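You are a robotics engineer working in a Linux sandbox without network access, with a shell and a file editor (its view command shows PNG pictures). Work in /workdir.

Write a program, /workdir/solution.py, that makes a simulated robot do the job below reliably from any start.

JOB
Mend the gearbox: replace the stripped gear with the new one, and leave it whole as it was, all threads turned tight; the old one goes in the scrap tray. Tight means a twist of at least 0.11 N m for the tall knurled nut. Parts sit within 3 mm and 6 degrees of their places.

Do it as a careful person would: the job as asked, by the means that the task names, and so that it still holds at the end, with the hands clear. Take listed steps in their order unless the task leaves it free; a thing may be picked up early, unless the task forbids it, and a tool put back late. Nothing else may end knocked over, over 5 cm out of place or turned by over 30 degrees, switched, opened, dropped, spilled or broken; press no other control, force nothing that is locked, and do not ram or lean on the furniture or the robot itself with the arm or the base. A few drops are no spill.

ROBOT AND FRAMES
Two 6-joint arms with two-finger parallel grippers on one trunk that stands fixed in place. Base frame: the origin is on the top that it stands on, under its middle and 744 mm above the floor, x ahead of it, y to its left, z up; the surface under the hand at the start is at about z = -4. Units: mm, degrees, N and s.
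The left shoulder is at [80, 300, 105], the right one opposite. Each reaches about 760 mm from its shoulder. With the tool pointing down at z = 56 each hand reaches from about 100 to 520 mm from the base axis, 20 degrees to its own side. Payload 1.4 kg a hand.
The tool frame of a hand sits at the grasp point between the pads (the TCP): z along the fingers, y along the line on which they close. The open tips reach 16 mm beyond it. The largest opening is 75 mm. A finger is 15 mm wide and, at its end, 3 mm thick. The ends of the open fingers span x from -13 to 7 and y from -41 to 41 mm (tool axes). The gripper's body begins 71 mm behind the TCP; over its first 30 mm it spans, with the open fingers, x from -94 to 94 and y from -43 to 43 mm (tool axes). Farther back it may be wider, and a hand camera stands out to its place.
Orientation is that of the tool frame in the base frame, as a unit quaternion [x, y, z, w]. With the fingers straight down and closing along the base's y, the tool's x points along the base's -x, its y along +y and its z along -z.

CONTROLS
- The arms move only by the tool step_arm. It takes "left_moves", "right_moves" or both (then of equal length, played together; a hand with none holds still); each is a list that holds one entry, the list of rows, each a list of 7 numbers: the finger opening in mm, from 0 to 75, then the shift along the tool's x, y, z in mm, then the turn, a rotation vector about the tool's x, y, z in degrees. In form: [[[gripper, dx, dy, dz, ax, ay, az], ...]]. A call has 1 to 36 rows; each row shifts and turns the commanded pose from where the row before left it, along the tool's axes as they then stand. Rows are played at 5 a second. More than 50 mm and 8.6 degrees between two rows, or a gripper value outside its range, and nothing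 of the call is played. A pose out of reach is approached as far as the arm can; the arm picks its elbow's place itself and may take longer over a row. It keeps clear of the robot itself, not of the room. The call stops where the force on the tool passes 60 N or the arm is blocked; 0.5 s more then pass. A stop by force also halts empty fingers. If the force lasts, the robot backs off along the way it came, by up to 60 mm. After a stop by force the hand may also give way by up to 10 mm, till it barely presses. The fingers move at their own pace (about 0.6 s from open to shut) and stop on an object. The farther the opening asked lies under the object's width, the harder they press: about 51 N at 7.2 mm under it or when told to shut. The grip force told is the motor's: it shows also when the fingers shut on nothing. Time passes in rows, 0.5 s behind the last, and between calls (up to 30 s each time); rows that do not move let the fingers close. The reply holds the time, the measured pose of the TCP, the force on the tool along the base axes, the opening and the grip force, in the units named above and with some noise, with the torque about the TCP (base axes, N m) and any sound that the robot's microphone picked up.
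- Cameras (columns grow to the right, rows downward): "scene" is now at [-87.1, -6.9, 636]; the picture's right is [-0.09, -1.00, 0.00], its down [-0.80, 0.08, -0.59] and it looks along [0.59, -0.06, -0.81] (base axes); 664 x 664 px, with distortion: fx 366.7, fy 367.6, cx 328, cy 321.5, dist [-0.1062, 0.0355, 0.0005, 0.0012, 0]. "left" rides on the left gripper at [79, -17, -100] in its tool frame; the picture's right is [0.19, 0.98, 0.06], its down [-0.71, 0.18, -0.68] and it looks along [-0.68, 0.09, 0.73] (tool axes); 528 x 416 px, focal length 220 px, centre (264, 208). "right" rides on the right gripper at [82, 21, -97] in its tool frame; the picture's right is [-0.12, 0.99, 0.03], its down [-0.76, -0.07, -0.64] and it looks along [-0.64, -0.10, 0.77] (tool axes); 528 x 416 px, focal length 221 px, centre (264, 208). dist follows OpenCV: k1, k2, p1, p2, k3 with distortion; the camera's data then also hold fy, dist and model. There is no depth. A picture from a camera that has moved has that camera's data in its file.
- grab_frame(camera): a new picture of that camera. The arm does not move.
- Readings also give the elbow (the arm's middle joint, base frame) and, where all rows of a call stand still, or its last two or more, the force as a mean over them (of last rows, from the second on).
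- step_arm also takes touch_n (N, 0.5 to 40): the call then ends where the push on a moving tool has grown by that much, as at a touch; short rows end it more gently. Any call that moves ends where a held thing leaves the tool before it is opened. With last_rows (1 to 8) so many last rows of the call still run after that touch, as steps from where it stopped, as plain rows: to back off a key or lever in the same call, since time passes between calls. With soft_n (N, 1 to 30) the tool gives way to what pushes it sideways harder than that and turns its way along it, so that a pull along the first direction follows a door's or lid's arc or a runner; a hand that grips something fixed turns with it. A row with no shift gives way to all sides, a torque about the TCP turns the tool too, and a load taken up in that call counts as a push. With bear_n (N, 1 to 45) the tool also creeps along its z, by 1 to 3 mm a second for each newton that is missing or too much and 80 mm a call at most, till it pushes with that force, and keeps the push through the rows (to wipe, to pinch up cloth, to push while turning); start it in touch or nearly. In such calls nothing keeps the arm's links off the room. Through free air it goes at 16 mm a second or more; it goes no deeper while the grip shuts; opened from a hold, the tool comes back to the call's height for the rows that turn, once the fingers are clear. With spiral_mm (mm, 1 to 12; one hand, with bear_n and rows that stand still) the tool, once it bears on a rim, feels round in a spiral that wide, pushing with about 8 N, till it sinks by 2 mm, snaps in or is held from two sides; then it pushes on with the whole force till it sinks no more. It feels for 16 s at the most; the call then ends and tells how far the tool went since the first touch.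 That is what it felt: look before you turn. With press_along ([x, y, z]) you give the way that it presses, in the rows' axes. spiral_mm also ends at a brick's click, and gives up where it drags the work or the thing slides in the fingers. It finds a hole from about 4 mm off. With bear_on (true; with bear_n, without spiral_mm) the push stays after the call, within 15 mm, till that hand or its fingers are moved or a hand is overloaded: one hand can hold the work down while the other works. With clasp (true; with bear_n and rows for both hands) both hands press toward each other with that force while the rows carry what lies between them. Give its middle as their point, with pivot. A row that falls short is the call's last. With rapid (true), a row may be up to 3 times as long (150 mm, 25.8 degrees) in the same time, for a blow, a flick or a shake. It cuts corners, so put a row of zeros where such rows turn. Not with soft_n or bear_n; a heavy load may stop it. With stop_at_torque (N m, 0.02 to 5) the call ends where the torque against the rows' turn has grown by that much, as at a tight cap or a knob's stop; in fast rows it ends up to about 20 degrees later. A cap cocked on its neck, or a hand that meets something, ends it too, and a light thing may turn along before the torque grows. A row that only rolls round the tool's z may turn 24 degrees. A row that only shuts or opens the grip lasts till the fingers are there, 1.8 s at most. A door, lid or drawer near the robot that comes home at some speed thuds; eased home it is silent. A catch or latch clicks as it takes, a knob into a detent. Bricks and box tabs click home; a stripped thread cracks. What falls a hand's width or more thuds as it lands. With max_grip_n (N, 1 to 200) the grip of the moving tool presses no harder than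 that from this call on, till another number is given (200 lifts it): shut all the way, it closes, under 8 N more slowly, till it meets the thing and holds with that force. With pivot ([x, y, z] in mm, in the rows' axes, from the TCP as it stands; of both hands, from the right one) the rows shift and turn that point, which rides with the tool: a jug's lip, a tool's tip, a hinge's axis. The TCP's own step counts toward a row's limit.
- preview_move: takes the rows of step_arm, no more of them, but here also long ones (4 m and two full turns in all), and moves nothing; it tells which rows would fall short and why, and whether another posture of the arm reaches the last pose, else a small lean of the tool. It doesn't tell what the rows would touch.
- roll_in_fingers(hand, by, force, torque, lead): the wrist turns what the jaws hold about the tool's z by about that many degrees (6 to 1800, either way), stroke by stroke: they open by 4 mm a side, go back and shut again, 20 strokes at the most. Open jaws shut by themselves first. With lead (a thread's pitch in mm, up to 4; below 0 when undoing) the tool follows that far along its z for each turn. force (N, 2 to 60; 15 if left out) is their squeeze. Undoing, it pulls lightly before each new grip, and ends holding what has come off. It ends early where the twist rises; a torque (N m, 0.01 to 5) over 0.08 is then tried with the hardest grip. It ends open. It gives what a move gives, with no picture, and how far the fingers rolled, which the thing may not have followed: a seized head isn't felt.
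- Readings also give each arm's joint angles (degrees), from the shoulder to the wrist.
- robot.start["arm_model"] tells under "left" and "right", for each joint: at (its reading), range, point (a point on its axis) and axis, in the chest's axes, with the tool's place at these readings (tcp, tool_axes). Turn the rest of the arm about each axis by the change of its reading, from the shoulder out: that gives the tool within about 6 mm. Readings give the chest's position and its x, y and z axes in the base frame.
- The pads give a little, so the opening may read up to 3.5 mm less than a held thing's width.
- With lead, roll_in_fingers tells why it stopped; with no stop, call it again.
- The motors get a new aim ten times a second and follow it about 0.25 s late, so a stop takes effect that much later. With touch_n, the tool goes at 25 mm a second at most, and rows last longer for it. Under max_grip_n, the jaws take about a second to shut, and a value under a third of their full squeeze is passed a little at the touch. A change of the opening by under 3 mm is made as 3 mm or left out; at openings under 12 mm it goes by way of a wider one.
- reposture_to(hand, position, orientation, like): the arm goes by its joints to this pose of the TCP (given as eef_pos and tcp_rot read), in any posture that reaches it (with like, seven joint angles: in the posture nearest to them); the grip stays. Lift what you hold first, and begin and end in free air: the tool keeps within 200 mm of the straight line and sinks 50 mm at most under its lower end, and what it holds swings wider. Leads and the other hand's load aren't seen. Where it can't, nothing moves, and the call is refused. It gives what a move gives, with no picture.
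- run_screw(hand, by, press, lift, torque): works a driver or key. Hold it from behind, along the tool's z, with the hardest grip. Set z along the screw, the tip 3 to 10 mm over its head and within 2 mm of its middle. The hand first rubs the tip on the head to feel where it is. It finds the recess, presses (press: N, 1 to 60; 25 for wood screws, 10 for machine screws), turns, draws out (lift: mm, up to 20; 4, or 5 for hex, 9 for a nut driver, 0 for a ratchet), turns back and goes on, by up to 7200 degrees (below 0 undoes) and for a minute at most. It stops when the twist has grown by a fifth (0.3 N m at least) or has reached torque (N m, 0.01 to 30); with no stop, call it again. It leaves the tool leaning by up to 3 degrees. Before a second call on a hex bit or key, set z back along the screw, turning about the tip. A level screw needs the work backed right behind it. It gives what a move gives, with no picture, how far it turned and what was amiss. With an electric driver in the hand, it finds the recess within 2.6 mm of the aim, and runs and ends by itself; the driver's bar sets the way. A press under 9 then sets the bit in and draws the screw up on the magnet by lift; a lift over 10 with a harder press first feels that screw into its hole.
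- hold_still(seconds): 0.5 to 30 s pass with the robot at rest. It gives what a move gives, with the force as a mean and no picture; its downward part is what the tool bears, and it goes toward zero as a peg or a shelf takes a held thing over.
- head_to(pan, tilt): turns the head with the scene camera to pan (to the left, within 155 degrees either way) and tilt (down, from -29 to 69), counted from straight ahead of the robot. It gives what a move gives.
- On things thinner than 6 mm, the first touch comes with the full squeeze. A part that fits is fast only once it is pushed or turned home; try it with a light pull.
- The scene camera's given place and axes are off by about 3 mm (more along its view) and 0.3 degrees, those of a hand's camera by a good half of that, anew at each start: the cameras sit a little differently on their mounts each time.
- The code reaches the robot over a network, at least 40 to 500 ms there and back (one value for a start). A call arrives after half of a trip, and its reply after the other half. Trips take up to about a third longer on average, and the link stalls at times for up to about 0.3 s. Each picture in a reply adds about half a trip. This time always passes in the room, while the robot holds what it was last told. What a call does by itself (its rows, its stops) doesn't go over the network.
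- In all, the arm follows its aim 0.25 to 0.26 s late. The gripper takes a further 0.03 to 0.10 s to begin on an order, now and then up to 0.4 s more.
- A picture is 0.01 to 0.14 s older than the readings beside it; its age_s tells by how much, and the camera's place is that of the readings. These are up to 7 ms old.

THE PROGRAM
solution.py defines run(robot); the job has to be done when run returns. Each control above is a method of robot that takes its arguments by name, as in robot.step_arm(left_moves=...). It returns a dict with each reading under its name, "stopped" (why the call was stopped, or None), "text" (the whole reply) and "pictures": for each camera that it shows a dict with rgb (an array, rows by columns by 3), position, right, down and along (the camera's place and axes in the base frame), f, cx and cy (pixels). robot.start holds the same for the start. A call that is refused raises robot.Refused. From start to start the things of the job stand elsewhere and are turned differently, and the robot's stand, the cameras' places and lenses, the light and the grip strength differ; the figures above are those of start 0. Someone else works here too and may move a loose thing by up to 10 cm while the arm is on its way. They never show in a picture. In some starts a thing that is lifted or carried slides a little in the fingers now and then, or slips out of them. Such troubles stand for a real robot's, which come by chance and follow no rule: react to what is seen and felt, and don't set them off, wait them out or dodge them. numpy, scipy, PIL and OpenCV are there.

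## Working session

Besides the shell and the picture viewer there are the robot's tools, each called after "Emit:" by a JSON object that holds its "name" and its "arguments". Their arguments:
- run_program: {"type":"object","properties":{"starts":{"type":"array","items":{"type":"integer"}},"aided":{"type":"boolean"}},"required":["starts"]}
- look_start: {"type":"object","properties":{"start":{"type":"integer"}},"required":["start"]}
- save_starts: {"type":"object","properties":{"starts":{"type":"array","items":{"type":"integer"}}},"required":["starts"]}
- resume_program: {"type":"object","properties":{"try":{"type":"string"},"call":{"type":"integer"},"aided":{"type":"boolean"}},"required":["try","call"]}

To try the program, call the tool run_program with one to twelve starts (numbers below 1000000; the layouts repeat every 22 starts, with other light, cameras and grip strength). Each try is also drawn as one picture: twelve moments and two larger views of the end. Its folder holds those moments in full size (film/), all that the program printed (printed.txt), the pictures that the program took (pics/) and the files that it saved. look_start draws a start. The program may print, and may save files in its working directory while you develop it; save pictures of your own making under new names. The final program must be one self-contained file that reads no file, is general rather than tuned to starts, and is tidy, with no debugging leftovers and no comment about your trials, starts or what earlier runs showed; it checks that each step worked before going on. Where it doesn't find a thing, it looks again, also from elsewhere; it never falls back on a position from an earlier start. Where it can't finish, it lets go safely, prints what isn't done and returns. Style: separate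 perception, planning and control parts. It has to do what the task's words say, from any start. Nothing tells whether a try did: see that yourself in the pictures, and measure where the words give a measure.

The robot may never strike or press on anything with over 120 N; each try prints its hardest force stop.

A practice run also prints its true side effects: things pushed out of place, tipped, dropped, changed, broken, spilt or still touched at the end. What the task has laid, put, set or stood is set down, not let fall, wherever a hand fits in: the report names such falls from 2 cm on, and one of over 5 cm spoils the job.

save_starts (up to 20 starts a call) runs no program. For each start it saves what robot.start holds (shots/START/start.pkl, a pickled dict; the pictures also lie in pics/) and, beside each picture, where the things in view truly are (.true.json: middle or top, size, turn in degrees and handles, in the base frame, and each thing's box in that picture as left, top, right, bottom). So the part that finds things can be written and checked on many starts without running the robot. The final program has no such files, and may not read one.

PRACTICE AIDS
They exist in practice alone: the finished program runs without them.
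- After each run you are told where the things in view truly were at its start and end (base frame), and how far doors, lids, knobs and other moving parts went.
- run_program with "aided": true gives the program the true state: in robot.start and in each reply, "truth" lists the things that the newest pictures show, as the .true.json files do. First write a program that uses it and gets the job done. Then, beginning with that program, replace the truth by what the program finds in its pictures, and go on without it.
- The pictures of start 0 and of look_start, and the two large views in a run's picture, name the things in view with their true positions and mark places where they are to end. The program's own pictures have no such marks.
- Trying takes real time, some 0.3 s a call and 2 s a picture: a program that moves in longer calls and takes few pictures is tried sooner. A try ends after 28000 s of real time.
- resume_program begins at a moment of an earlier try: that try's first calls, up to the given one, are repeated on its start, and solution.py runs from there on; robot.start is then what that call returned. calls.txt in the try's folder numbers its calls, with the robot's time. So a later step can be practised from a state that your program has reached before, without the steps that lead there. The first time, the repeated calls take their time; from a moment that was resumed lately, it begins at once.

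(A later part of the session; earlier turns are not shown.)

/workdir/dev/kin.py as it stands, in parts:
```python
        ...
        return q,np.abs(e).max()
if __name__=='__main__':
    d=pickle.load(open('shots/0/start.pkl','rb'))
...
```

```bash
cd /workdir; ls runs/003_start0 runs/003_start0/pics; head -c 9500 runs/003_start0/printed.txt | cut -c1-260; head -8 runs/003_start0/calls.txt
```

```text
runs/003_start0:
calls.txt
film
film.png
log.pkl
pics
printed.txt
solution.py

runs/003_start0/pics:
000_left.json
000_left.png
000_right.json
000_right.png
000_scene.json
000_scene.png
007_left.json
007_left.png
008_scene.json
008_scene.png
066_left.json
066_left.png
068_left.json
068_left.png
070_left.json
070_left.png
073_left.json
073_left.png
075_left.json
075_left.png
077_left.json
077_left.png
080_left.json
080_left.png
082_left.json
082_left.png
[{'name': 'new gear', 'centre': [262.0, -15.0, 7.0], 'size': [34.0, 34.0, 23.0], 'yaw': 78.0, 'tilt': 0, 'foot_top_z': [-4.0, 19.0]}, {'name': 'gearbox lid', 'centre': [326.0, 124.0, 75.0], 'size': [112.0, 57.0, 28.0], 'yaw': -96.0, 'tilt': 0, 'foot_top_z': [6
step 1 [0 0 0 0 0 0] -> 0.8 [395.8, 296.7, 108.5] [0.4, 25.7, 0.0, 77.0, 78.9, 89.9, 0.5] [0.3, 0.1, -0.4] None [] 0.36
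clock: 0.8
left_eef_pos: [395.8, 296.7, 108.5]
left_tcp_rot: [-0.001, 1.0, -0.001, -0.015]
left_ft_force: [0.3, 0.1, -0.4]
left_mean force: [0.07, 0.18, -0.03]
left_wrist_torque: [0.02, 0.03, -0.03]
left_width: 75.0
left_finger_force: 0.1
left_joint angles: [0.4, 25.7, 0.0, 77.0, 78.9, 89.9, 0.5]
left_elbow: [193.9, 298.8, 343.1]
right_eef_pos: [398.5, -296.7, 115.6]
right_tcp_rot: [-0.002, 1.0, 0.002, -0.017]
right_ft_force: [-0.4, -0.1, -0.8]
right_mean force: [-0.13, -0.12, -0.27]
right_wrist_torque: [-0.01, 0.01, -0.03]
right_width: 75.0
right_finger_force: 0.1
right_joint angles: [0.4, 26.8, 0.0, 73.9, 81.3, 89.7, 0.2]
right_elbow: [199.1, -299.1, 341.0]
left joints allow a turn about the tool's z of: [120.0, -120.0]
chest position: [-0.1, 0.0, 104.9]
chest axes: [[1.0, 0.0, 0.0], [0.0, 1.0, 0.0], [0.0, 0.0, 1.0]]
head pan, tilt: [-5.4, 53.9]
step 1 [0 0 0 0 0 0] -> 1.6 [395.8, 296.7, 108.5] [0.4, 25.7, 0.0, 77.0, 78.9, 89.9, 0.5] [0.4, -0.2, 0.2] None [] 0.33
step 2 [  0   0 -40   0   0   0] -> 2.7 [395.4, 296.2, 146.6] [0.5, 26.4, 0.0, 67.2, 87.8, 89.9, 0.6] [-2.2, 0.2, -1.1] None [] 0.45
step 1 [0 0 0 0 0 0] -> 3.5 [395.4, 296.5, 146.5] [0.5, 26.4, 0.0, 67.3, 87.8, 89.9, 0.5] [-0.7, 0.1, -0.5] None [] 0.34
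step 14 [ -63.54 -152.27   11.99   -1.24   -0.94   96.11] -> 7.2 [327.0, 126.0, 137.8] [39.6, 15.8, 0.0, 83.7, 81.0, 89.8, -56.1] [-4.4, 1.7, -2.2] None [] 1.45
pic 0.71 None
taken dict_keys(['stopped', 'text', 'taken', 'truth', 'pictures'])
pic 0.87 None
step 1 [1 0 0 0 0 0] -> 8.4 [326.8, 125.1, 138.0] [39.7, 15.7, 0.0, 83.7, 81.0, 89.9, -56.1] [-0.3, 0.5, -0.3] None [] 0.38
step 1 [1 0 0 0 0 0] -> 9.2 [327.2, 126.2, 137.6] [39.6, 15.7, 0.0, 83.8, 80.9, 89.9, -56.4] [1.3, -1.0, 0.0] None [] 0.36
step 1 [1 0 0 0 0 0] -> 10.0 [327.1, 126.1, 137.5] [39.6, 15.7, 0.0, 83.8, 81.0, 89.9, -56.4] [0.6, -0.6, 1.6] None [] 0.35
step 1 [1 0 0 0 0 0] -> 10.9 [327.0, 127.4, 136.7] [39.4, 15.6, 0.0, 84.2, 80.8, 89.9, -56.6] [0.8, -0.9, 1.1] None [] 0.35
step 1 [1 0 0 0 0 0] -> 11.7 [326.7, 128.5, 136.6] [39.3, 15.4, 0.0, 84.4, 80.8, 89.9, -56.7] [0.7, -0.9, 0.4] None [] 0.35
step 1 [-1  0  0  0  0  0] -> 12.6 [326.7, 128.5, 136.6] [39.3, 15.4, 0.0, 84.4, 80.8, 89.9, -56.7] [0.6, -1.1, 1.6] None [] 0.32
step 1 [-1  0  0  0  0  0] -> 13.4 [326.6, 128.3, 136.6] [39.4, 15.4, 0.0, 84.4, 80.8, 89.9, -56.7] [-1.1, -0.9, -0.4] None [] 0.6
step 1 [-1  0  0  0  0  0] -> 14.2 [326.4, 127.7, 136.9] [39.5, 15.4, 0.0, 84.4, 80.8, 89.9, -56.7] [-0.6, -0.4, -0.4] None [] 0.34
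step 1 [-1  0  0  0  0  0] -> 15.1 [326.6, 126.7, 137.8] [39.6, 15.4, 0.0, 84.1, 80.8, 89.9, -56.6] [-1.0, 1.3, -0.5] None [] 0.34
step 1 [-1  0  0  0  0  0] -> 15.9 [327.2, 125.8, 137.6] [39.7, 15.6, 0.0, 83.9, 80.8, 89.9, -56.5] [-1.5, 2.1, 0.0] None [] 0.33
step 1 [-1  0  0  0  0  0] -> 16.8 [326.5, 125.2, 137.8] [39.8, 15.6, 0.0, 84.0, 80.8, 89.9, -56.4] [-0.4, 1.2, -0.2] None [] 0.36
step 1 [-1  0  0  0  0  0] -> 17.6 [327.3, 123.7, 137.9] [39.9, 15.9, 0.0, 83.5, 80.8, 89.9, -56.3] [-1.0, 2.0, -2.0] None [] 0.36
step 1 [-1  0  0  0  0  0] -> 18.5 [327.1, 122.6, 138.1] [40.1, 15.9, 0.0, 83.4, 80.8, 89.9, -56.1] [-1.0, 1.3, -0.6] None [] 0.62
step 1 [1 0 0 0 0 0] -> 19.3 [327.2, 122.6, 138.1] [40.0, 15.9, 0.0, 83.4, 80.8, 89.9, -56.1] [-0.1, 1.5, -0.6] None [] 0.32
step 1 [1 0 0 0 0 0] -> 20.1 [327.8, 123.2, 138.2] [39.9, 15.9, 0.0, 83.4, 80.8, 89.9, -56.2] [0.4, 0.0, 0.6] None [] 0.33
step 1 [1 0 0 0 0 0] -> 20.9 [327.6, 124.4, 136.9] [39.7, 15.9, 0.0, 83.7, 80.8, 89.9, -56.3] [1.2, -2.2, 1.8] None [] 0.33
step 1 [0 1 0 0 0 0] -> 21.8 [327.6, 124.3, 136.9] [39.8, 15.9, 0.0, 83.6, 80.8, 89.9, -56.3] [0.4, -0.3, -0.1] None [] 0.34
step 1 [0 1 0 0 0 0] -> 22.7 [327.4, 124.0, 136.9] [39.8, 15.9, 0.0, 83.6, 80.8, 89.9, -56.2] [-0.4, 0.6, -1.1] None [] 0.37
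step 1 [0 1 0 0 0 0] -> 23.5 [329.0, 125.1, 137.0] [39.5, 16.1, 0.0, 83.4, 80.8, 89.9, -56.5] [-1.2, 1.1, -1.6] None [] 0.62
step 1 [0 1 0 0 0 0] -> 24.3 [329.4, 124.6, 137.2] [39.6, 16.1, 0.0, 83.3, 80.8, 89.9, -56.5] [-0.8, 0.4, -0.6] None [] 0.35
step 1 [0 1 0 0 0 0] -> 25.2 [331.0, 124.2, 137.7] [39.4, 16.4, 0.0, 82.9, 80.9, 89.9, -56.6] [-2.9, 2.4, -1.7] None [] 0.33
step 1 [ 0 -1  0  0  0  0] -> 26.0 [330.9, 124.1, 137.7] [39.5, 16.4, 0.0, 82.9, 80.9, 89.9, -56.6] [-1.0, 0.9, -0.6] None [] 0.33
step 1 [ 0 -1  0  0  0  0] -> 26.8 [330.5, 123.7, 137.6] [39.6, 16.3, 0.0, 82.9, 80.9, 89.9, -56.6] [0.1, -0.5, -0.1] None [] 0.35
step 1 [ 0 -1  0  0  0  0] -> 27.7 [329.9, 124.3, 136.8] [39.6, 16.3, 0.0, 83.2, 80.8, 89.9, -56.6] [0.5, -0.1, 0.3] None [] 0.34
step 1 [ 0 -1  0  0  0  0] -> 28.5 [329.5, 123.9, 136.4] [39.7, 16.3, 0.0, 83.3, 80.8, 89.9, -56.6] [0.3, -0.7, 1.4] None [] 0.35
step 1 [ 0 -1  0  0  0  0] -> 29.4 [329.6, 124.0, 136.4] [39.6, 16.3, 0.0, 83.3, 80.8, 89.9, -56.6] [0.6, -0.4, 1.3] None [] 0.63
step 1 [ 0 -1  0  0  0  0] -> 30.2 [328.5, 124.0, 136.8] [39.7, 16.2, 0.0, 83.4, 80.8, 89.9, -56.5] [0.4, -0.1, 1.1] None [] 0.36
step 1 [ 0 -1  0  0  0  0] -> 31.1 [327.1, 124.5, 136.0] [39.8, 15.9, 0.0, 83.9, 80.7, 89.9, -56.3] [0.4, 0.2, 0.7] None [] 0.34
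step 1 [ 0 -1  0  0  0  0] -> 31.9 [326.2, 125.0, 136.2] [39.8, 15.7, 0.0, 84.1, 80.7, 89.9, -56.3] [1.9, -0.5, -0.3] None [] 0.34
step 1 [0 1 0 0 0 0] -> 32.7 [326.2, 125.0, 136.1] [39.8, 15.7, 0.0, 84.1, 80.7, 89.9, -56.3] [-1.2, 0.0, -0.5] None [] 0.33
step 1 [0 1 0 0 0 0] -> 33.5 [326.2, 124.9, 136.2] [39.9, 15.7, 0.0, 84.1, 80.7, 89.9, -56.3] [0.3, 0.9, -0.4] None [] 0.32
step 1 [0 1 0 0 0 0] -> 34.4 [326.5, 125.3, 136.2] [39.8, 15.7, 0.0, 84.1, 80.7, 89.9, -56.3] [-1.2, 1.6, 0.0] None [] 0.61
step 1 [0 0 1 0 0 0] -> 35.2 [327.0, 125.3, 136.3] [39.7, 15.7, 0.0, 84.1, 80.6, 89.9, -56.3] [1.1, -0.2, -0.9] None [] 0.34
step 1 [0 0 1 0 0 0] -> 36.1 [327.0, 125.3, 136.3] [39.7, 15.7, 0.0, 84.1, 80.6, 89.9, -56.3] [0.2, 0.1, -0.1] None [] 0.35
step 1 [0 0 1 0 0 0] -> 36.9 [327.6, 124.6, 135.1] [39.7, 15.7, 0.0, 84.3, 80.2, 89.9, -56.3] [-0.4, -0.1, -0.3] None [] 0.37
step 1 [0 0 1 0 0 0] -> 37.8 [327.5, 124.5, 135.1] [39.8, 15.7, 0.0, 84.3, 80.2, 89.9, -56.3] [0.4, 0.2, 0.3] None [] 0.35
step 1 [0 0 1 0 0 0] -> 38.6 [327.6, 124.2, 133.3] [39.8, 15.7, 0.0, 84.7, 79.7, 89.9, -56.3] [1.1, -0.6, 1.0] None [] 0.36
step 1 [ 0  0 -1  0  0  0] -> 39.4 [327.6, 124.5, 133.4] [39.8, 15.7, 0.0, 84.7, 79.8, 89.9, -56.3] [-0.3, 0.3, -0.5] None [] 0.65
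step 1 [ 0  0 -1  0  0  0] -> 40.2 [327.3, 124.7, 133.7] [39.8, 15.7, 0.0, 84.6, 79.9, 89.9, -56.3] [-0.3, 0.3, -0.4] None [] 0.35
step 1 [ 0  0 -1  0  0  0] -> 41.1 [327.0, 124.7, 134.6] [39.8, 15.7, 0.0, 84.4, 80.2, 89.9, -56.3] [-0.6, 1.0, -1.5] None [] 0.37
step 1 [ 0  0 -1  0  0  0] -> 41.9 [326.7, 124.9, 135.1] [39.8, 15.7, 0.0, 84.3, 80.4, 89.9, -56.3] [0.2, 0.2, -1.0] None [] 0.36
step 1 [ 0  0 -1  0  0  0] -> 42.8 [326.6, 125.3, 136.4] [39.8, 15.7, 0.0, 84.0, 80.7, 89.9, -56.3] [-0.5, 0.3, -0.8] None [] 0.38
step 1 [ 0  0 -1  0  0  0] -> 43.6 [327.0, 124.4, 137.7] [39.9, 15.8, 0.0, 83.7, 80.9, 89.9, -56.3] [-2.8, 2.9, -2.2] None [] 0.34
step 1 [ 0  0 -1  0  0  0] -> 44.4 [327.0, 124.7, 137.8] [39.8, 15.7, 0.0, 83.7, 80.9, 89.9, -56.3] [-0.4, 0.3, -0.4] None [] 0.62
step 1 [ 0  0 -1  0  0  0] -> 45.3 [327.3, 124.8, 140.2] [39.7, 15.7, 0.0, 83.2, 81.3, 89.9, -56.3] [0.6, -0.2, 0.2] None [] 0.35
step 1 [0 0 1 0 0 0] -> 46.1 [327.0, 124.6, 140.1] [39.8, 15.8, 0.0, 83.2, 81.3, 89.9, -56.3] [0.2, 0.9, 0.1] None [] 0.34
step 1 [0 0 1 0 0 0] -> 46.9 [327.3, 124.4, 139.8] [39.8, 15.8, 0.0, 83.3, 81.2, 89.9, -56.3] [0.6, -1.1, 0.3] None [] 0.33
step 1 [0 0 1 0 0 0] -> 47.8 [327.3, 124.4, 138.7] [39.8, 15.8, 0.0, 83.5, 81.0, 89.9, -56.3] [0.9, -0.4, 0.0] None [] 0.34
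step 8 [-0.95 -0.87  8.7  -0.29  0.17 53.84] -> 50.0 [327.5, 123.4, 128.2] [40.9, 7.0, 0.0, 96.5, 76.7, 90.0, -108.5] [1.3, -0.5, 0.2] None [] 0.87
pic 0.85 None
step 5 [ -0.7   -1.44  -1.8   -0.1   -0.06 -29.4 ] -> 51.8 [324.1, 124.9, 130.4] [41.4, 10.9, 0.0, 91.4, 77.6, 90.0, -79.2] [-1.4, 1.9, 0.0] None [] 0.66
pic 0.41 None
step 5 [ -0.25   2.06   0.4    0.08   0.08 -30.67] -> 53.6 [325.5, 122.7, 130.5] [39.8, 15.8, 0.0, 85.2, 78.6, 90.0, -50.4] [-2.8, 2.4, -0.5] None [] 0.65
pic 0.39 None
step 5 [  1.16   0.75   0.5    0.27   0.24 -30.32] -> 55.5 [326.8, 124.2, 129.1] [36.5, 19.3, 0.0, 80.9, 79.8, 89.9, -23.3] [2.0, -0.9, 1.7] None [] 0.68
pic 0.66 None
step 5 [  0.38  -0.72  -0.9   -0.11   0.03 -29.84] -> 57.3 [326.0, 124.8, 130.6] [33.0, 20.2, 0.0, 79.4, 80.5, 90.1, 3.1] [-3.5, 2.2, -2.5] None [] 0.69
pic 0.42 None
step 5 [ -0.24
1 0.8 s step_arm
2 1.6 s step_arm
3 2.7 s step_arm
4 3.5 s step_arm
5 7.2 s step_arm
6 7.3 s grab_frame
7 7.5 s grab_frame
8 8.4 s step_arm
```

```bash
cd /workdir; cat > dev/grid.py <<'E'
import sys,cv2,numpy as np
def grid(ims,cols,out):
    h=max(i.shape[0] for i in ims);w=max(i.shape[1] for i in ims)
    ims=[cv2.copyMakeBorder(i,0,h-i.shape[0],0,w-i.shape[1],0) for i in ims]
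    while len(ims)%cols: ims.append(ims[0]*0)
    cv2.imwrite(out,np.vstack([np.hstack(ims[i:i+cols]) for i in range(0,len(ims),cols)]))
if __name__=='__main__':
    cols=int(sys.argv[1]);sc=float(sys.argv[2]);ims=[];crop=None;a=sys.argv[3:]
    if ',' in a[0]: crop=list(map(int,a[0].split(',')));a=a[1:]
    for f in a:
        im=cv2.imread(f)
        if crop: im=im[crop[1]:crop[3],crop[0]:crop[2]]
        im=cv2.resize(im,None,fx=sc,fy=sc,interpolation=cv2.INTER_CUBIC if sc>1 else cv2.INTER_AREA)
        cv2.putText(im,f.split('/')[-1][:-4],(3,14),0,.45,(0,255,255),1);ims.append(im)
    grid(ims,cols,'dev/a.png')
E
python3 dev/grid.py 3 1 runs/003_start0/pics/0{66,68,70,75,77,82}_left.png
```

```text
(no output)
```

View /workdir/dev/a.png

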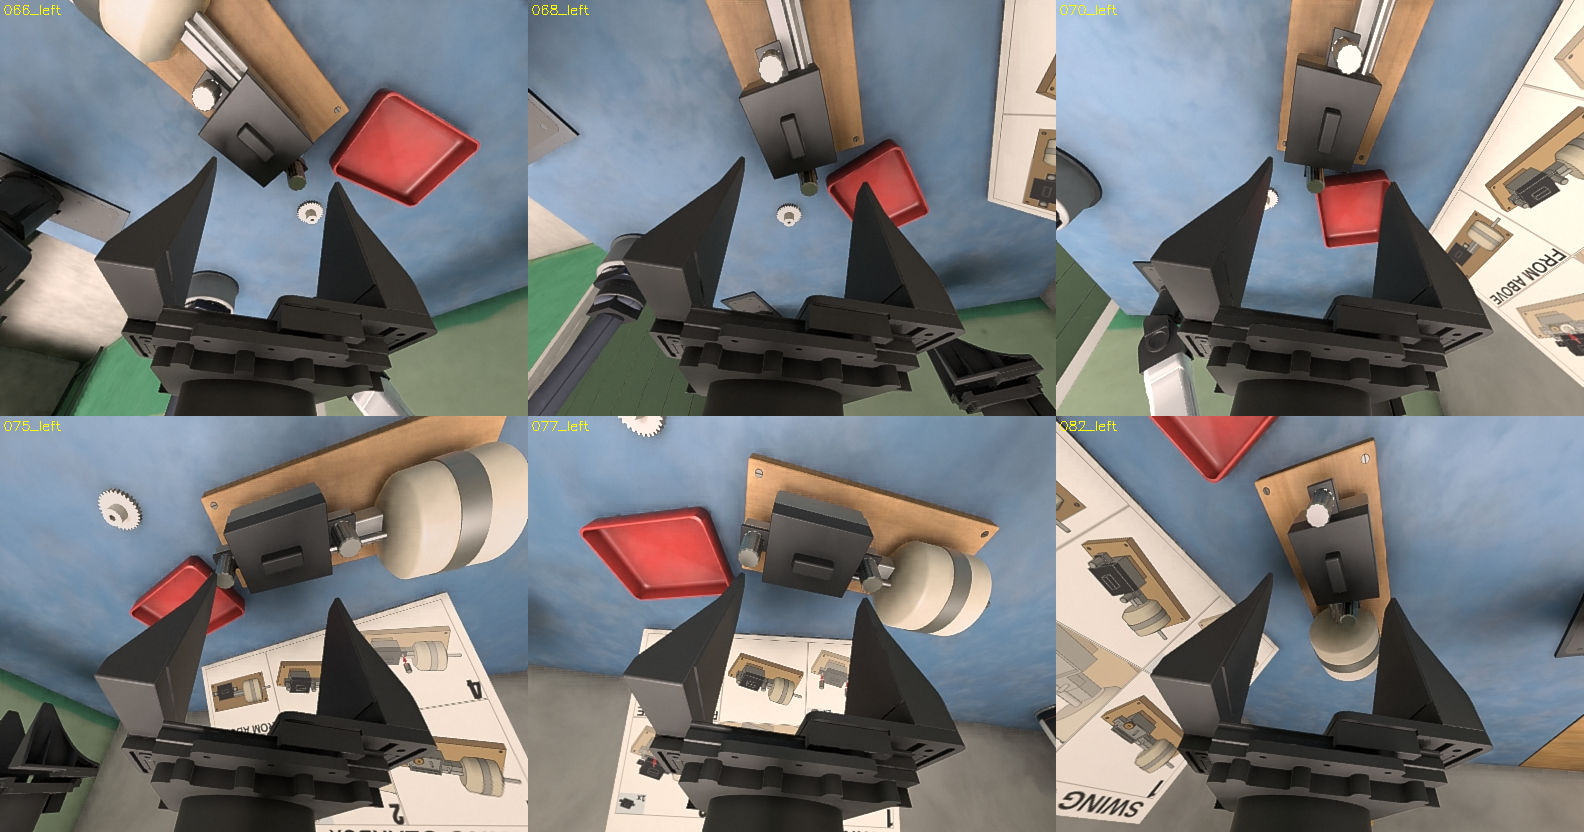

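```bash
cd /workdir; cat > dev/zoom.py <<'E'
import sys,cv2,numpy as np
def zoom(im,box,sc,step=20,gamma=1.0):
    x0,y0,x1,y1=box
    im=cv2.resize(im[y0:y1,x0:x1],None,fx=sc,fy=sc,interpolation=cv2.INTER_CUBIC)
    im=(255*(im/255.)**gamma).astype(np.uint8)
    for x in range((x0//step+1)*step,x1,step):
        u=int((x-x0+.5)*sc);cv2.line(im,(u,0),(u,8),(0,255,255));cv2.putText(im,str(x),(u-12,20),0,.4,(0,255,255))
        for y in range((y0//step+1)*step,y1,step): cv2.circle(im,(u,int((y-y0+.5)*sc)),1,(0,255,0),-1)
    for y in range((y0//step+1)*step,y1,step):
        u=int((y-y0+.5)*sc);cv2.line(im,(0,u),(8,u),(0,255,255));cv2.putText(im,str(y),(10,u+4),0,.4,(0,255,255))
    return im
if __name__=='__main__':
    from grid import grid
    cols=int(sys.argv[1]);sc=int(sys.argv[2]);a=sys.argv[3:]
    grid([zoom(cv2.imread(a[i]),list(map(int,a[i+1].split(','))),sc,gamma=.75) for i in range(0,len(a),2)],cols,'dev/a.png')
E
python3 dev/zoom.py 1 4 runs/003_start0/pics/077_left.png 190,20,490,230 runs/003_start0/pics/075_left.png 190,20,490,200
python3 - <<'E'
import pickle,numpy as np,cv2
d=pickle.load(open('/workdir/shots/0/start.pkl','rb'));p=d['pictures']['scene']
K=np.array([[p['f'],0,p['cx']],[0,p['fy'],p['cy']],[0,0,1]])
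def bp(u,v,z):
    x=cv2.undistortPoints(np.array([[[u/5+140,v/5+130]]]),K,p['dist'])[0,0]
    r=p['right']*x[0]+p['down']*x[1]+p['along'];P=p['position']+r*(z-p['position'][2])/r[2]
    a=np.radians(-96.5);q=P[:2]-[326.4,124]
    return np.round([q@[np.cos(a),np.sin(a)],q@[-np.sin(a),np.cos(a)]],1)
for n,u,v,z in [('nl',108,1135,8),('nr',678,1148,8),('fr',700,935,8),('nlb',118,1155,-4),('nrb',676,1168,-4),('s1',131,1114,8),('s2',650,1127,8),('s3',672,950,8),('nutL',377,950,91),('nutR',617,953,91),('lid',425,912,80),('lid',603,915,80),('lid',585,1037,80),('lid',402,1033,80)]: print(n,bp(u,v,z))
E
```

```text
nl [-167.3  -33.1]
nr [ 66.1 -32.9]
fr [64.8 72.1]
nlb [-167.   -35.4]
nrb [ 64.1 -35.1]
s1 [-160.4  -23. ]
s2 [ 53.9 -23.5]
s3 [53.6 63.9]
nutL [-41.   1.]
nutR [49.6  1.3]
lid [-30.2  27.5]
lid [39.3 27.2]
lid [ 39.9 -28.8]
lid [-28.4 -28.5]
```

View /workdir/dev/a.png

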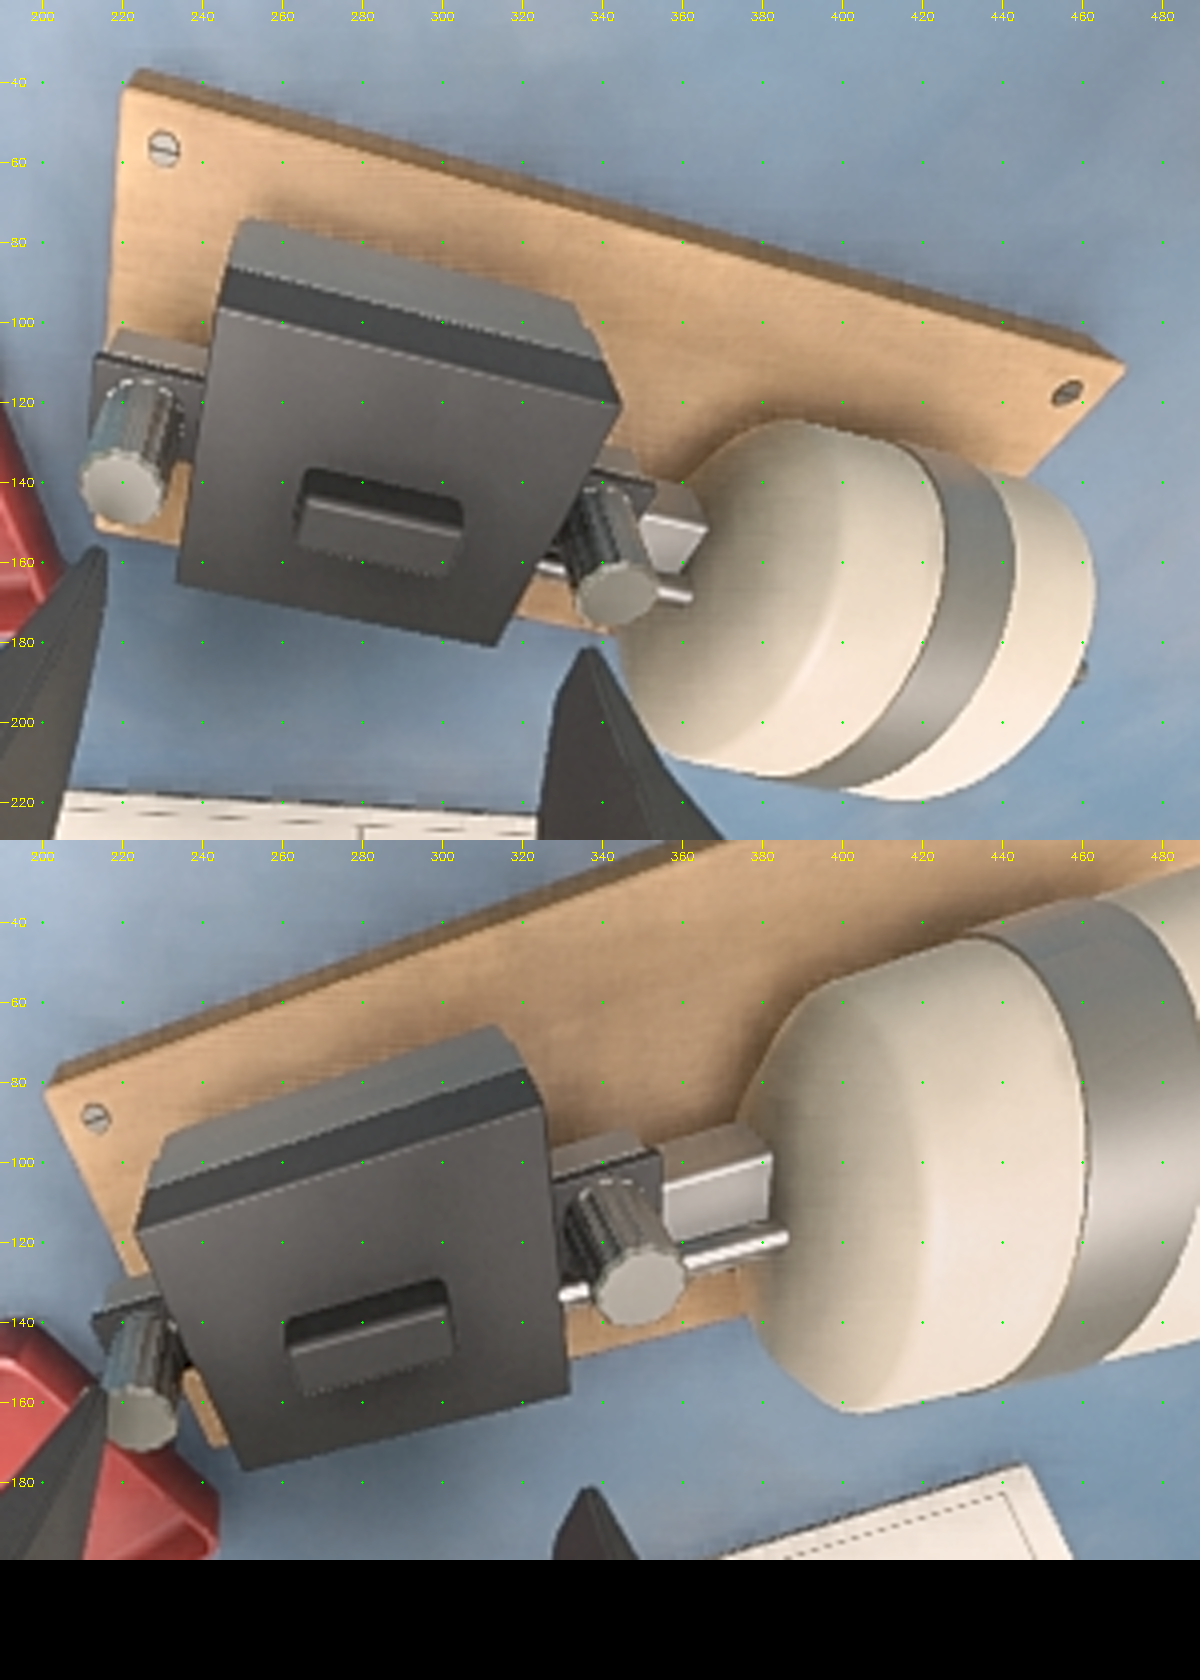

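```bash
cd /workdir; cat > dev/ba0.py <<'E'
import pickle,numpy as np,cv2,json
from scipy.spatial.transform import Rotation as Rot
from scipy.optimize import least_squares
np.set_printoptions(precision=1,suppress=True,linewidth=200)
P0=dict(bx0=-174,bx1=63,by0=-35,by1=72,bz=12,si=10,lx=35,ly=29,lz1=85,lz0=66,hz0=40,nz=96.5,ex=57,ey=11,ez=70,rx=15,ry=4,rz=95)
def pts(p):
    g=lambda s:eval(s,{},p)
    A=[('bx1,by0,bz',123,86),('bx1,by0,0',138,68),('bx0,by0,bz',1126,370),('bx0,by0,0',1085,332),('bx1,by1,bz',97,528),('bx1-si,by0+si,bz',164,148),('bx0+si,by0+si,bz',1068,392),('lx,-ly,lz1',218,307),('-lx,-ly,lz1',621,406),('-lx,ly,lz1',496,647),('lx,ly,lz1',177,581),('lx,-ly,lz0',228,268),('-lx,-ly,lz0',603,361),('lx,-ly,hz0',242,218),('-lx,-ly,hz0',573,303),('46,0,nz',121,487),('-46,0,nz',615,594),('ex,-ey,ez',96,355),('-ex,-ey,ez',654,484),('rx,-ry,rz',302,500),('-rx,-ry,rz',462,530),('-rx,ry,rz',448,577),('rx,ry,rz',297,545)]
    B=[('bx1,by0,bz',46,1094),('bx1,by0,0',60,1062),('bx1,by1,bz',217,1447),('bx1-si,by0+si,bz',95,1118),('lx,-ly,lz1',137,1228),('-lx,-ly,lz1',543,1104),('-lx,ly,lz1',570,1392),('lx,ly,lz1',244,1471),('lx,-ly,lz0',149,1187),('-lx,-ly,lz0',531,1063),('lx,-ly,hz0',167,1135),('-lx,-ly,hz0',497,1024),('46,0,nz',141,1421),('-46,0,nz',638,1282),('ex,-ey,ez',93,1320),('-ex,-ey,ez',658,1151)]
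    return [(np.array([g(a[0]) for a in L],float),np.array([[189.5+a[1]/4,19.5+(a[2]-o)/4] for a in L])) for L,o in((A,0),(B,840))]
cams=[json.load(open(f'runs/003_start0/pics/0{n}_left.json')) for n in(77,75)]
RG=Rot.from_euler('z',-96.5,degrees=True).as_matrix();tG=np.array([326.4,124,-4]);s=.985
def res(x):
    p=dict(zip(P0,x[12:]));o=[]
    for i,((X,uv),c) in enumerate(zip(pts(p),cams)):
        R=Rot.from_rotvec(x[6*i:6*i+3],degrees=True).as_matrix()@np.array([c['right'],c['down'],c['along']]).T
        Q=(s*X@RG.T+tG-c['position']-x[6*i+3:6*i+6])@R
        o.append((Q[:,:2]/Q[:,2:]*c['f']+[263.5,207.5]-uv).ravel())
    return np.concatenate(o+[(x[12:]-list(P0.values()))*.01])
r=least_squares(res,np.r_[np.zeros(12),list(P0.values())])
print(r.x[:12],dict(zip(P0,np.round(r.x[12:],1).tolist())),r.fun.std())
E
python3 dev/ba0.py
```

```text
[  1.4  -4.8  -4.9 -11.1   0.2  -1.    1.6  -4.9  -4.8  -5.3  -2.9   1.1] {'bx0': -176.1, 'bx1': 63.0, 'by0': -38.1, 'by1': 68.2, 'bz': 19.1, 'si': 8.5, 'lx': 35.2, 'ly': 28.2, 'lz1': 87.4, 'lz0': 69.9, 'hz0': 42.6, 'nz': 100.8, 'ex': 56.7, 'ey': 8.1, 'ez': 71.9, 'rx': 14.6, 'ry': 4.8, 'rz': 99.5} 0.4337978301122527
```

```bash
cd /workdir; mkdir -p src; cat > src/10_geometry.py <<'E'
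import cv2
import numpy as np
from scipy import ndimage
from scipy.optimize import least_squares
from scipy.spatial.transform import Rotation

# =====================================================================================
# Geometry
# =====================================================================================

X, Y, Z = np.eye(3)


def unit(v):
    v = np.asarray(v, float)
    return v / np.maximum(np.linalg.norm(v, axis=-1, keepdims=True), 1e-12)


def wrap(angle, period=360.0):
    return (angle + period / 2) % period - period / 2


def turn(degrees):
    """Rotation matrix of a rotation vector in degrees."""
    return cv2.Rodrigues(np.radians(np.asarray(degrees, float)))[0]


def turn_vector(matrix):
    return Rotation.from_matrix(matrix).as_rotvec(degrees=True)


def heading(v):
    return float(np.degrees(np.arctan2(v[1], v[0])))


def level(degrees):
    """Horizontal unit vector of that heading."""
    return np.array([np.cos(np.radians(degrees)), np.sin(np.radians(degrees)), 0.0])


def angle_between(a, b):
    return float(np.degrees(np.arccos(np.clip(unit(a) @ unit(b), -1, 1))))


def swing(a, b):
    """Smallest rotation that takes direction a to direction b."""
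    axis = np.cross(a, b)
    if np.linalg.norm(axis) < 1e-9:
        axis = np.cross(a, X if abs(unit(a)[0]) < 0.9 else Y)
    return turn(unit(axis) * angle_between(a, b))


class Pose:
    """A rigid placement: rotation matrix R and position p."""

    def __init__(self, R=None, p=(0, 0, 0)):
        self.R = np.eye(3) if R is None else np.asarray(R, float)
        self.p = np.array(p, float)

    def __matmul__(self, other):
        return Pose(self.R @ other.R, self.R @ other.p + self.p)

    def __call__(self, points):
        return np.asarray(points, float) @ self.R.T + self.p

    @property
    def inv(self):
        return Pose(self.R.T, -self.R.T @ self.p)

    def shifted(self, shift):
        return Pose(self.R, self.p + shift)

    def nudged(self, change):
        """Shifted by change[:3] and turned in place by change[3:], in the outer axes."""
        return Pose(turn(change[3:]) @ self.R, self.p + change[:3])

    def change_to(self, other):
        return np.r_[other.p - self.p, turn_vector(other.R @ self.R.T)]


def upright(place, yaw=0.0):
    return Pose(turn(Z * yaw), place)


class Block:
    """A box along its frame's axes. Only a sharp one offers its edges for fitting."""

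    def __init__(self, xs, ys, zs, sharp=True, spacing=3.0):
        self.low, self.high = np.sort(np.array([xs, ys, zs], float), axis=1).T
        self.normals = np.vstack([np.eye(3), -np.eye(3)])
        self.offsets = np.r_[self.high, -self.low]
        points, tangents = [np.zeros((0, 3))], [np.zeros((0, 3))]
        for axis in range(3 if sharp else 0):
            count = max(int((self.high - self.low)[axis] / spacing + 0.37), 1)
            for a in (0, 1):
                for b in (0, 1):
                    share = np.c_[(np.arange(count) + 0.5) / count, [a] * count, [b] * count]
                    points.append(self.low + np.roll(share, axis, 1) * (self.high - self.low))
                    tangents.append(np.tile(np.eye(3)[axis], (count, 1)))
        self.points, self.tangents = np.vstack(points), np.vstack(tangents)

    def edges(self, eye):
        return self.points, self.tangents


class Round:
    """A convex turned solid: a profile of (height, radius) about an axis through a point."""

    def __init__(self, centre, profile, axis=2, rings=None, spacing=2.0, sharp=True):
        self.centre = np.array(centre, float)
        self.axis, self.u, self.v = np.roll(np.eye(3), -axis, 0)
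        self.profile = np.array(profile, float)
        self.spacing, self.sharp = spacing, sharp
        spokes = self._spokes(np.arange(16) * np.pi / 8)
        normals = [[-self.axis, self.axis]]
        offsets = [[-self.profile[0, 0], self.profile[-1, 0]]]
        for (h0, r0), (h1, r1) in zip(self.profile, self.profile[1:]):
            out, up = unit([h1 - h0, r0 - r1])
            normals.append(spokes * out + self.axis * up)
            offsets.append([0.98 * r0 * out + h0 * up] * 16)
        self.normals = np.vstack(normals)
        self.offsets = np.concatenate(offsets) + self.normals @ self.centre
        points, tangents = [np.zeros((0, 3))], [np.zeros((0, 3))]
        rings = self.profile[[0, -1]] if rings is None else rings
        for height, radius in rings if sharp else ():
            count = max(int(2 * np.pi * radius / spacing), 10)
            spokes = self._spokes(np.arange(count) * 2 * np.pi / count)
            points.append(self.centre + self.axis * height + spokes * radius)
            tangents.append(np.cross(self.axis, spokes))
        self.points, self.tangents = np.vstack(points), np.vstack(tangents)

    def _spokes(self, angles):
        return np.outer(np.cos(angles), self.u) + np.outer(np.sin(angles), self.v)

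    def edges(self, eye):
        """The rings, and the outline as seen from the eye."""
        points, tangents = [self.points], [self.tangents]
        eye = eye - self.centre
        towards = np.arctan2(eye @ self.v, eye @ self.u)
        away = np.hypot(eye @ self.u, eye @ self.v) + 1e-9
        for (h0, r0), (h1, r1) in zip(self.profile, self.profile[1:]) if self.sharp else ():
            count = int((h1 - h0) / self.spacing + 0.37)
            share = (np.arange(count)[:, None] + 0.5) / max(count, 1)
            cosine = (r0 + (eye @ self.axis - h0) * (r1 - r0) / (h1 - h0)) / away
            spread = np.arccos(np.clip(cosine, -1, 1))
            for spoke in self._spokes([towards - spread, towards + spread]) * (abs(cosine) < 1):
                a, b = self.axis * h0 + spoke * r0, self.axis * h1 + spoke * r1
                points.append(self.centre + a + share * (b - a))
                tangents.append(np.tile(unit(b - a), (count, 1)))
        return np.vstack(points), np.vstack(tangents)


class Body:
    """Convex shapes that stand together at a pose, at some scale of their nominal size."""

    def __init__(self, shapes, pose=None, scale=1.0):
        self.shapes, self.pose, self.scale = shapes, pose or Pose(), scale

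    def at(self, pose):
        return Body(self.shapes, pose, self.scale)

    def edges(self, eye):
        """Points on the edges, and the edges' directions there."""
        eye = self.pose.inv(eye) / self.scale
        points, tangents = zip(*(shape.edges(eye) for shape in self.shapes))
        return self.pose(np.vstack(points) * self.scale), np.vstack(tangents) @ self.pose.R.T

    def hides(self, eye, points, margin=-0.03):
        """Which points the body, grown by the margin, hides from the eye."""
        eye = self.pose.inv(eye) / self.scale
        rays = self.pose.inv(points) / self.scale - eye
        hidden = np.zeros(len(rays), bool)
        for shape in self.shapes:
            rate = shape.normals @ rays.T + 1e-12
            reach = (shape.offsets + margin - shape.normals @ eye)[:, None] / rate
            enter = np.where(rate < 0, reach, 0).max(0)
            leave = np.where(rate > 0, reach, 1).min(0)
            hidden |= enter < leave
        return hidden
E
cat > src/30_vision.py <<'E'
# =====================================================================================
# Perception: cameras and edges
# =====================================================================================


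class Picture:
    """A picture with its lens and the pose of its camera."""

    def __init__(self, data):
        self.rgb = np.ascontiguousarray(data["rgb"], np.uint8)
        self.tone = np.sqrt(self.rgb.astype(np.float32) + 8) * 20
        self.size = np.array(self.rgb.shape[1::-1])
        self.focal = np.array([data["f"], data.get("fy", data["f"])], float)
        self.centre = np.array([data["cx"], data["cy"]], float) - 0.5
        self.dist = np.array(data.get("dist", np.zeros(5)), float)
        axes = np.array([data["right"], data["down"], data["along"]], float).T
        self.pose = Pose(Rotation.from_matrix(axes).as_matrix(), data["position"])

    def project(self, points, pose=None):
        pose = pose or self.pose
        local = (np.asarray(points, float) - pose.p) @ pose.R
        xy = local[..., :2] / np.maximum(local[..., 2:], 1e-3)
        if self.dist.any():
            k1, k2, p1, p2, k3 = self.dist
            x, y = np.moveaxis(np.clip(xy, -3, 3), -1, 0)
            r2 = x * x + y * y
            gain = 1 + r2 * (k1 + r2 * (k2 + r2 * k3))
            xy = np.stack([x * gain + 2 * p1 * x * y + p2 * (r2 + 2 * x * x),
                           y * gain + 2 * p2 * x * y + p1 * (r2 + 2 * y * y)], -1)
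        return xy * self.focal + self.centre

    def rays(self, pixels):
        xy = (np.asarray(pixels, float).reshape(-1, 2) - self.centre) / self.focal
        if self.dist.any():
            xy = cv2.undistortPoints(xy[:, None], np.eye(3), self.dist)[:, 0]
        return unit(np.c_[xy, np.ones(len(xy))] @ self.pose.R.T)

    def on_level(self, pixels, height):
        """Where the pixels' rays meet the level plane at that height."""
        rays = self.rays(pixels)
        return self.pose.p + rays * (height - self.pose.p[2]) / np.minimum(rays[:, 2:], -1e-3)

    def shows(self, pixels, border=4):
        return ((pixels >= border) & (pixels <= self.size - 1 - border)).all(-1)

    def sample(self, pixels, image=None):
        """Values of an image of this size (the tone by default) at any array of pixels."""
        image = self.tone if image is None else image
        flat = np.clip(pixels, -1e4, 1e4).astype(np.float32).reshape(-1, 2)
        grid = np.resize(flat, (len(flat) // 1024 + 1, 1024, 2))
        values = cv2.remap(image, grid, None, cv2.INTER_LINEAR, borderMode=cv2.BORDER_REPLICATE)
        tail = image.shape[2:]
        return values.reshape(-1, *tail)[:len(flat)].reshape(pixels.shape[:-1] + tail)


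class Outline:
    """The visible edges of some bodies in a picture, and where the picture has them."""

    STEP = 0.5

    def __init__(self, picture, bodies, screens=(), margin=1.5):
        self.picture = picture
        eye = picture.pose.p
        points, tangents = map(np.vstack, zip(*(body.edges(eye) for body in bodies)))
        index = np.flatnonzero(picture.shows(picture.project(points)))
        for body in bodies:
            index = index[~body.hides(eye, points[index])]
        for body in screens:
            index = index[~body.hides(eye, points[index], margin)]
        self.index, self.points = index, points[index]
        self.pixels = picture.project(self.points)
        self.along = unit(picture.project(self.points + 0.1 * tangents[index]) - self.pixels)
        self.across = self.along[:, ::-1] * [1, -1]
        self.found = self.pixels
        self.weight = np.zeros(len(index))

    def __len__(self):
        return len(self.index)

    def strength(self, reach):
        """Offsets across the edges, and how strong an edge of that direction lies at each."""
        offsets = np.arange(-reach - 1, reach + 1.01, self.STEP)
        line = self.pixels[:, None] + offsets[:, None] * self.across[:, None]
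        lanes = [self.picture.sample(line + side * self.along[:, None]) for side in (-1, 0, 1)]
        tone = sum(lanes) / 3
        rise = np.linalg.norm(tone[:, 2:] - tone[:, :-2], axis=2)
        drift = np.linalg.norm(lanes[2] - lanes[0], axis=2)[:, 1:-1] / 2
        return offsets[1:-1], rise, rise > 1.5 * drift

    def match(self, reach):
        """Find the likeliest edge within reach (pixels) of each point."""
        if not len(self):
            return self
        offsets, rise, aligned = self.strength(reach)
        before, here, after = rise[:, :-2], rise[:, 1:-1], rise[:, 2:]
        strongest_near = ndimage.maximum_filter1d(rise, 9, axis=1)[:, 1:-1]
        peak = (here >= before) & (here > after) & (here > 6) & aligned[:, 1:-1]
        peak &= here > 0.35 * strongest_near
        merit = peak * here / (here + 25) * np.exp(-(offsets[1:-1] / reach) ** 2)
        best = np.arange(len(self)), merit.argmax(1)
        curve = np.minimum(before[best] - 2 * here[best] + after[best], -1e-6)
        fine = np.clip(0.5 * (before[best] - after[best]) / curve, -1, 1) * self.STEP
        self.found = self.pixels + (offsets[1:-1][best[1]] + fine)[:, None] * self.across
        self.weight = peak[best] * here[best] / (here[best] + 15)
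        return self

    def misfit(self, pixels):
        """How far across its edge each of these pixels lies from what was found."""
        return ((pixels - self.found) * self.across).sum(-1)

    def agreement(self, within=0.8):
        """Share of the points that lie on an edge of the picture."""
        good = (self.weight > 0) & (np.abs(self.misfit(self.pixels)) < within)
        return float(good.mean()) if len(self) else 0.0
E
cat > dev/lib.py <<'E'
import glob,pickle,sys,json,os
for f in sorted(glob.glob('/workdir/src/[0-8]*.py')): exec(compile(open(f).read(),f,'exec'))
sys.path.insert(0,'/workdir/dev')
from grid import grid
np.set_printoptions(precision=2,suppress=True,linewidth=200)
def draw(pic,outs,sc=2,box=None,gamma=.8,txt=None):
    x0,y0,x1,y1=box or (0,0,*pic.size)
    x0=max(0,int(x0));y0=max(0,int(y0));x1=int(x1);y1=int(y1)
    im=cv2.resize(pic.rgb[y0:y1,x0:x1,::-1],None,fx=sc,fy=sc,interpolation=cv2.INTER_CUBIC)
    im=(255*(im/255.)**gamma).astype(np.uint8)
    for o in outs:
        m=np.abs(o.misfit(o.pixels))
        for p,w,e in zip(o.pixels,o.weight,m):
            c=(0,255,0) if w>0 and e<.8 else (0,0,255)
            q=((p-[x0,y0]+.5)*sc-.5)
            cv2.circle(im,(int(q[0]*16),int(q[1]*16)),12 if sc>1 else 4,c,-1,cv2.LINE_AA,4)
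    if txt: cv2.putText(im,txt,(3,14),0,.45,(0,255,255),1)
    return im
E
cat > dev/fitmodel.py <<'E'
from lib import *
P0=dict(bx0=-176,bx1=63,by0=-38,by1=68,bz=13,si=8.5,sr=3.3,lx=35.2,ly=28.2,lz1=83,lz0=66,hz0=39,nz=96.5,nz0=69.5,nr=7.5,ex=56.7,ey=9,ez=69,gz0=56,rx=14.6,ry=4.8,rz=95,
  my=17,mz=58,mr=40,mx0=-160,mx1=-98,mx2=-82,mr2=25,b0=-137,b1=-121)
def model(p):
    g=type('g',(),p)
    fixed=[Block((g.bx0,g.bx1),(g.by0,g.by1),(0,g.bz),spacing=4),Block((-g.lx,g.lx),(-g.ly,g.ly),(g.hz0,g.lz0)),Block((-g.ex,g.ex),(-g.ey,g.ey),(g.gz0,g.lz0))]
    fixed+=[Round((x,y,g.bz),[(0,g.sr),(.5,g.sr)],rings=[(.5,g.sr)]) for x in(g.bx0+g.si,g.bx1-g.si) for y in(g.by0+g.si,g.by1-g.si)]
    fixed+=[Round((0,g.my,g.mz),[(g.mx0,g.mr),(g.mx1,g.mr)],axis=0,rings=[(g.b0,g.mr),(g.b1,g.mr)],spacing=3),Round((0,g.my,g.mz),[(g.mx0-10,g.mr-12),(g.mx0,g.mr-1),(g.mx1,g.mr-1),(g.mx2,g.mr2)],axis=0,sharp=False)]
    lid=[Block((-g.lx,g.lx),(-g.ly,g.ly),(g.lz0,g.lz1)),Block((-g.ex,g.ex),(-g.ey,g.ey),(g.lz0,g.ez)),Block((-g.rx,g.rx),(-g.ry,g.ry),(g.lz1,g.rz))]
    nuts=[Round((x,0,0),[(g.nz0,g.nr),(g.nz,g.nr)]) for x in(-46,46)]
    return fixed+lid+nuts
def hand(w):
    S=[Block((-35,35),(-95,95),(-130,-66),sharp=False)]
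    for s in(-1,1):
        S+=[Block((-8,8),(s*w/2,s*(w/2+6)),(0,16),sharp=False),Block((-14,14),(s*w/2,s*(w/2+16)),(-30,0),sharp=False),Block((-20,20),(s*w/2,s*(w/2+28)),(-70,-30),sharp=False)]
    return S
if __name__=='__main__':
    L=pickle.load(open('/workdir/runs/003_start0/log.pkl','rb'))
    G=upright([326.4,124,-4],-96.5);s=.985
    ims=[]
    for k,a,r in L:
        if k!='pic':last=r;continue
        if a!='left':continue
        pic=Picture(r['pictures']['left']);T=Pose(Rotation.from_quat(last['left_tcp_rot']).as_matrix(),last['left_eef_pos'])
        M=T.inv@pic.pose
        Tt=T.nudged(np.array([-1,-5,-10,1.5,-4.8,-4.9]));pic.pose=Tt@M
        o=Outline(pic,[Body(model(P0),G,s)],[Body(hand(75),Tt)]).match(3)
        ims.append(draw(pic,[o],1))
    grid(ims,3,'/workdir/dev/a.png')
E
cd dev; python3 fitmodel.py
```

```text
(no output)
```

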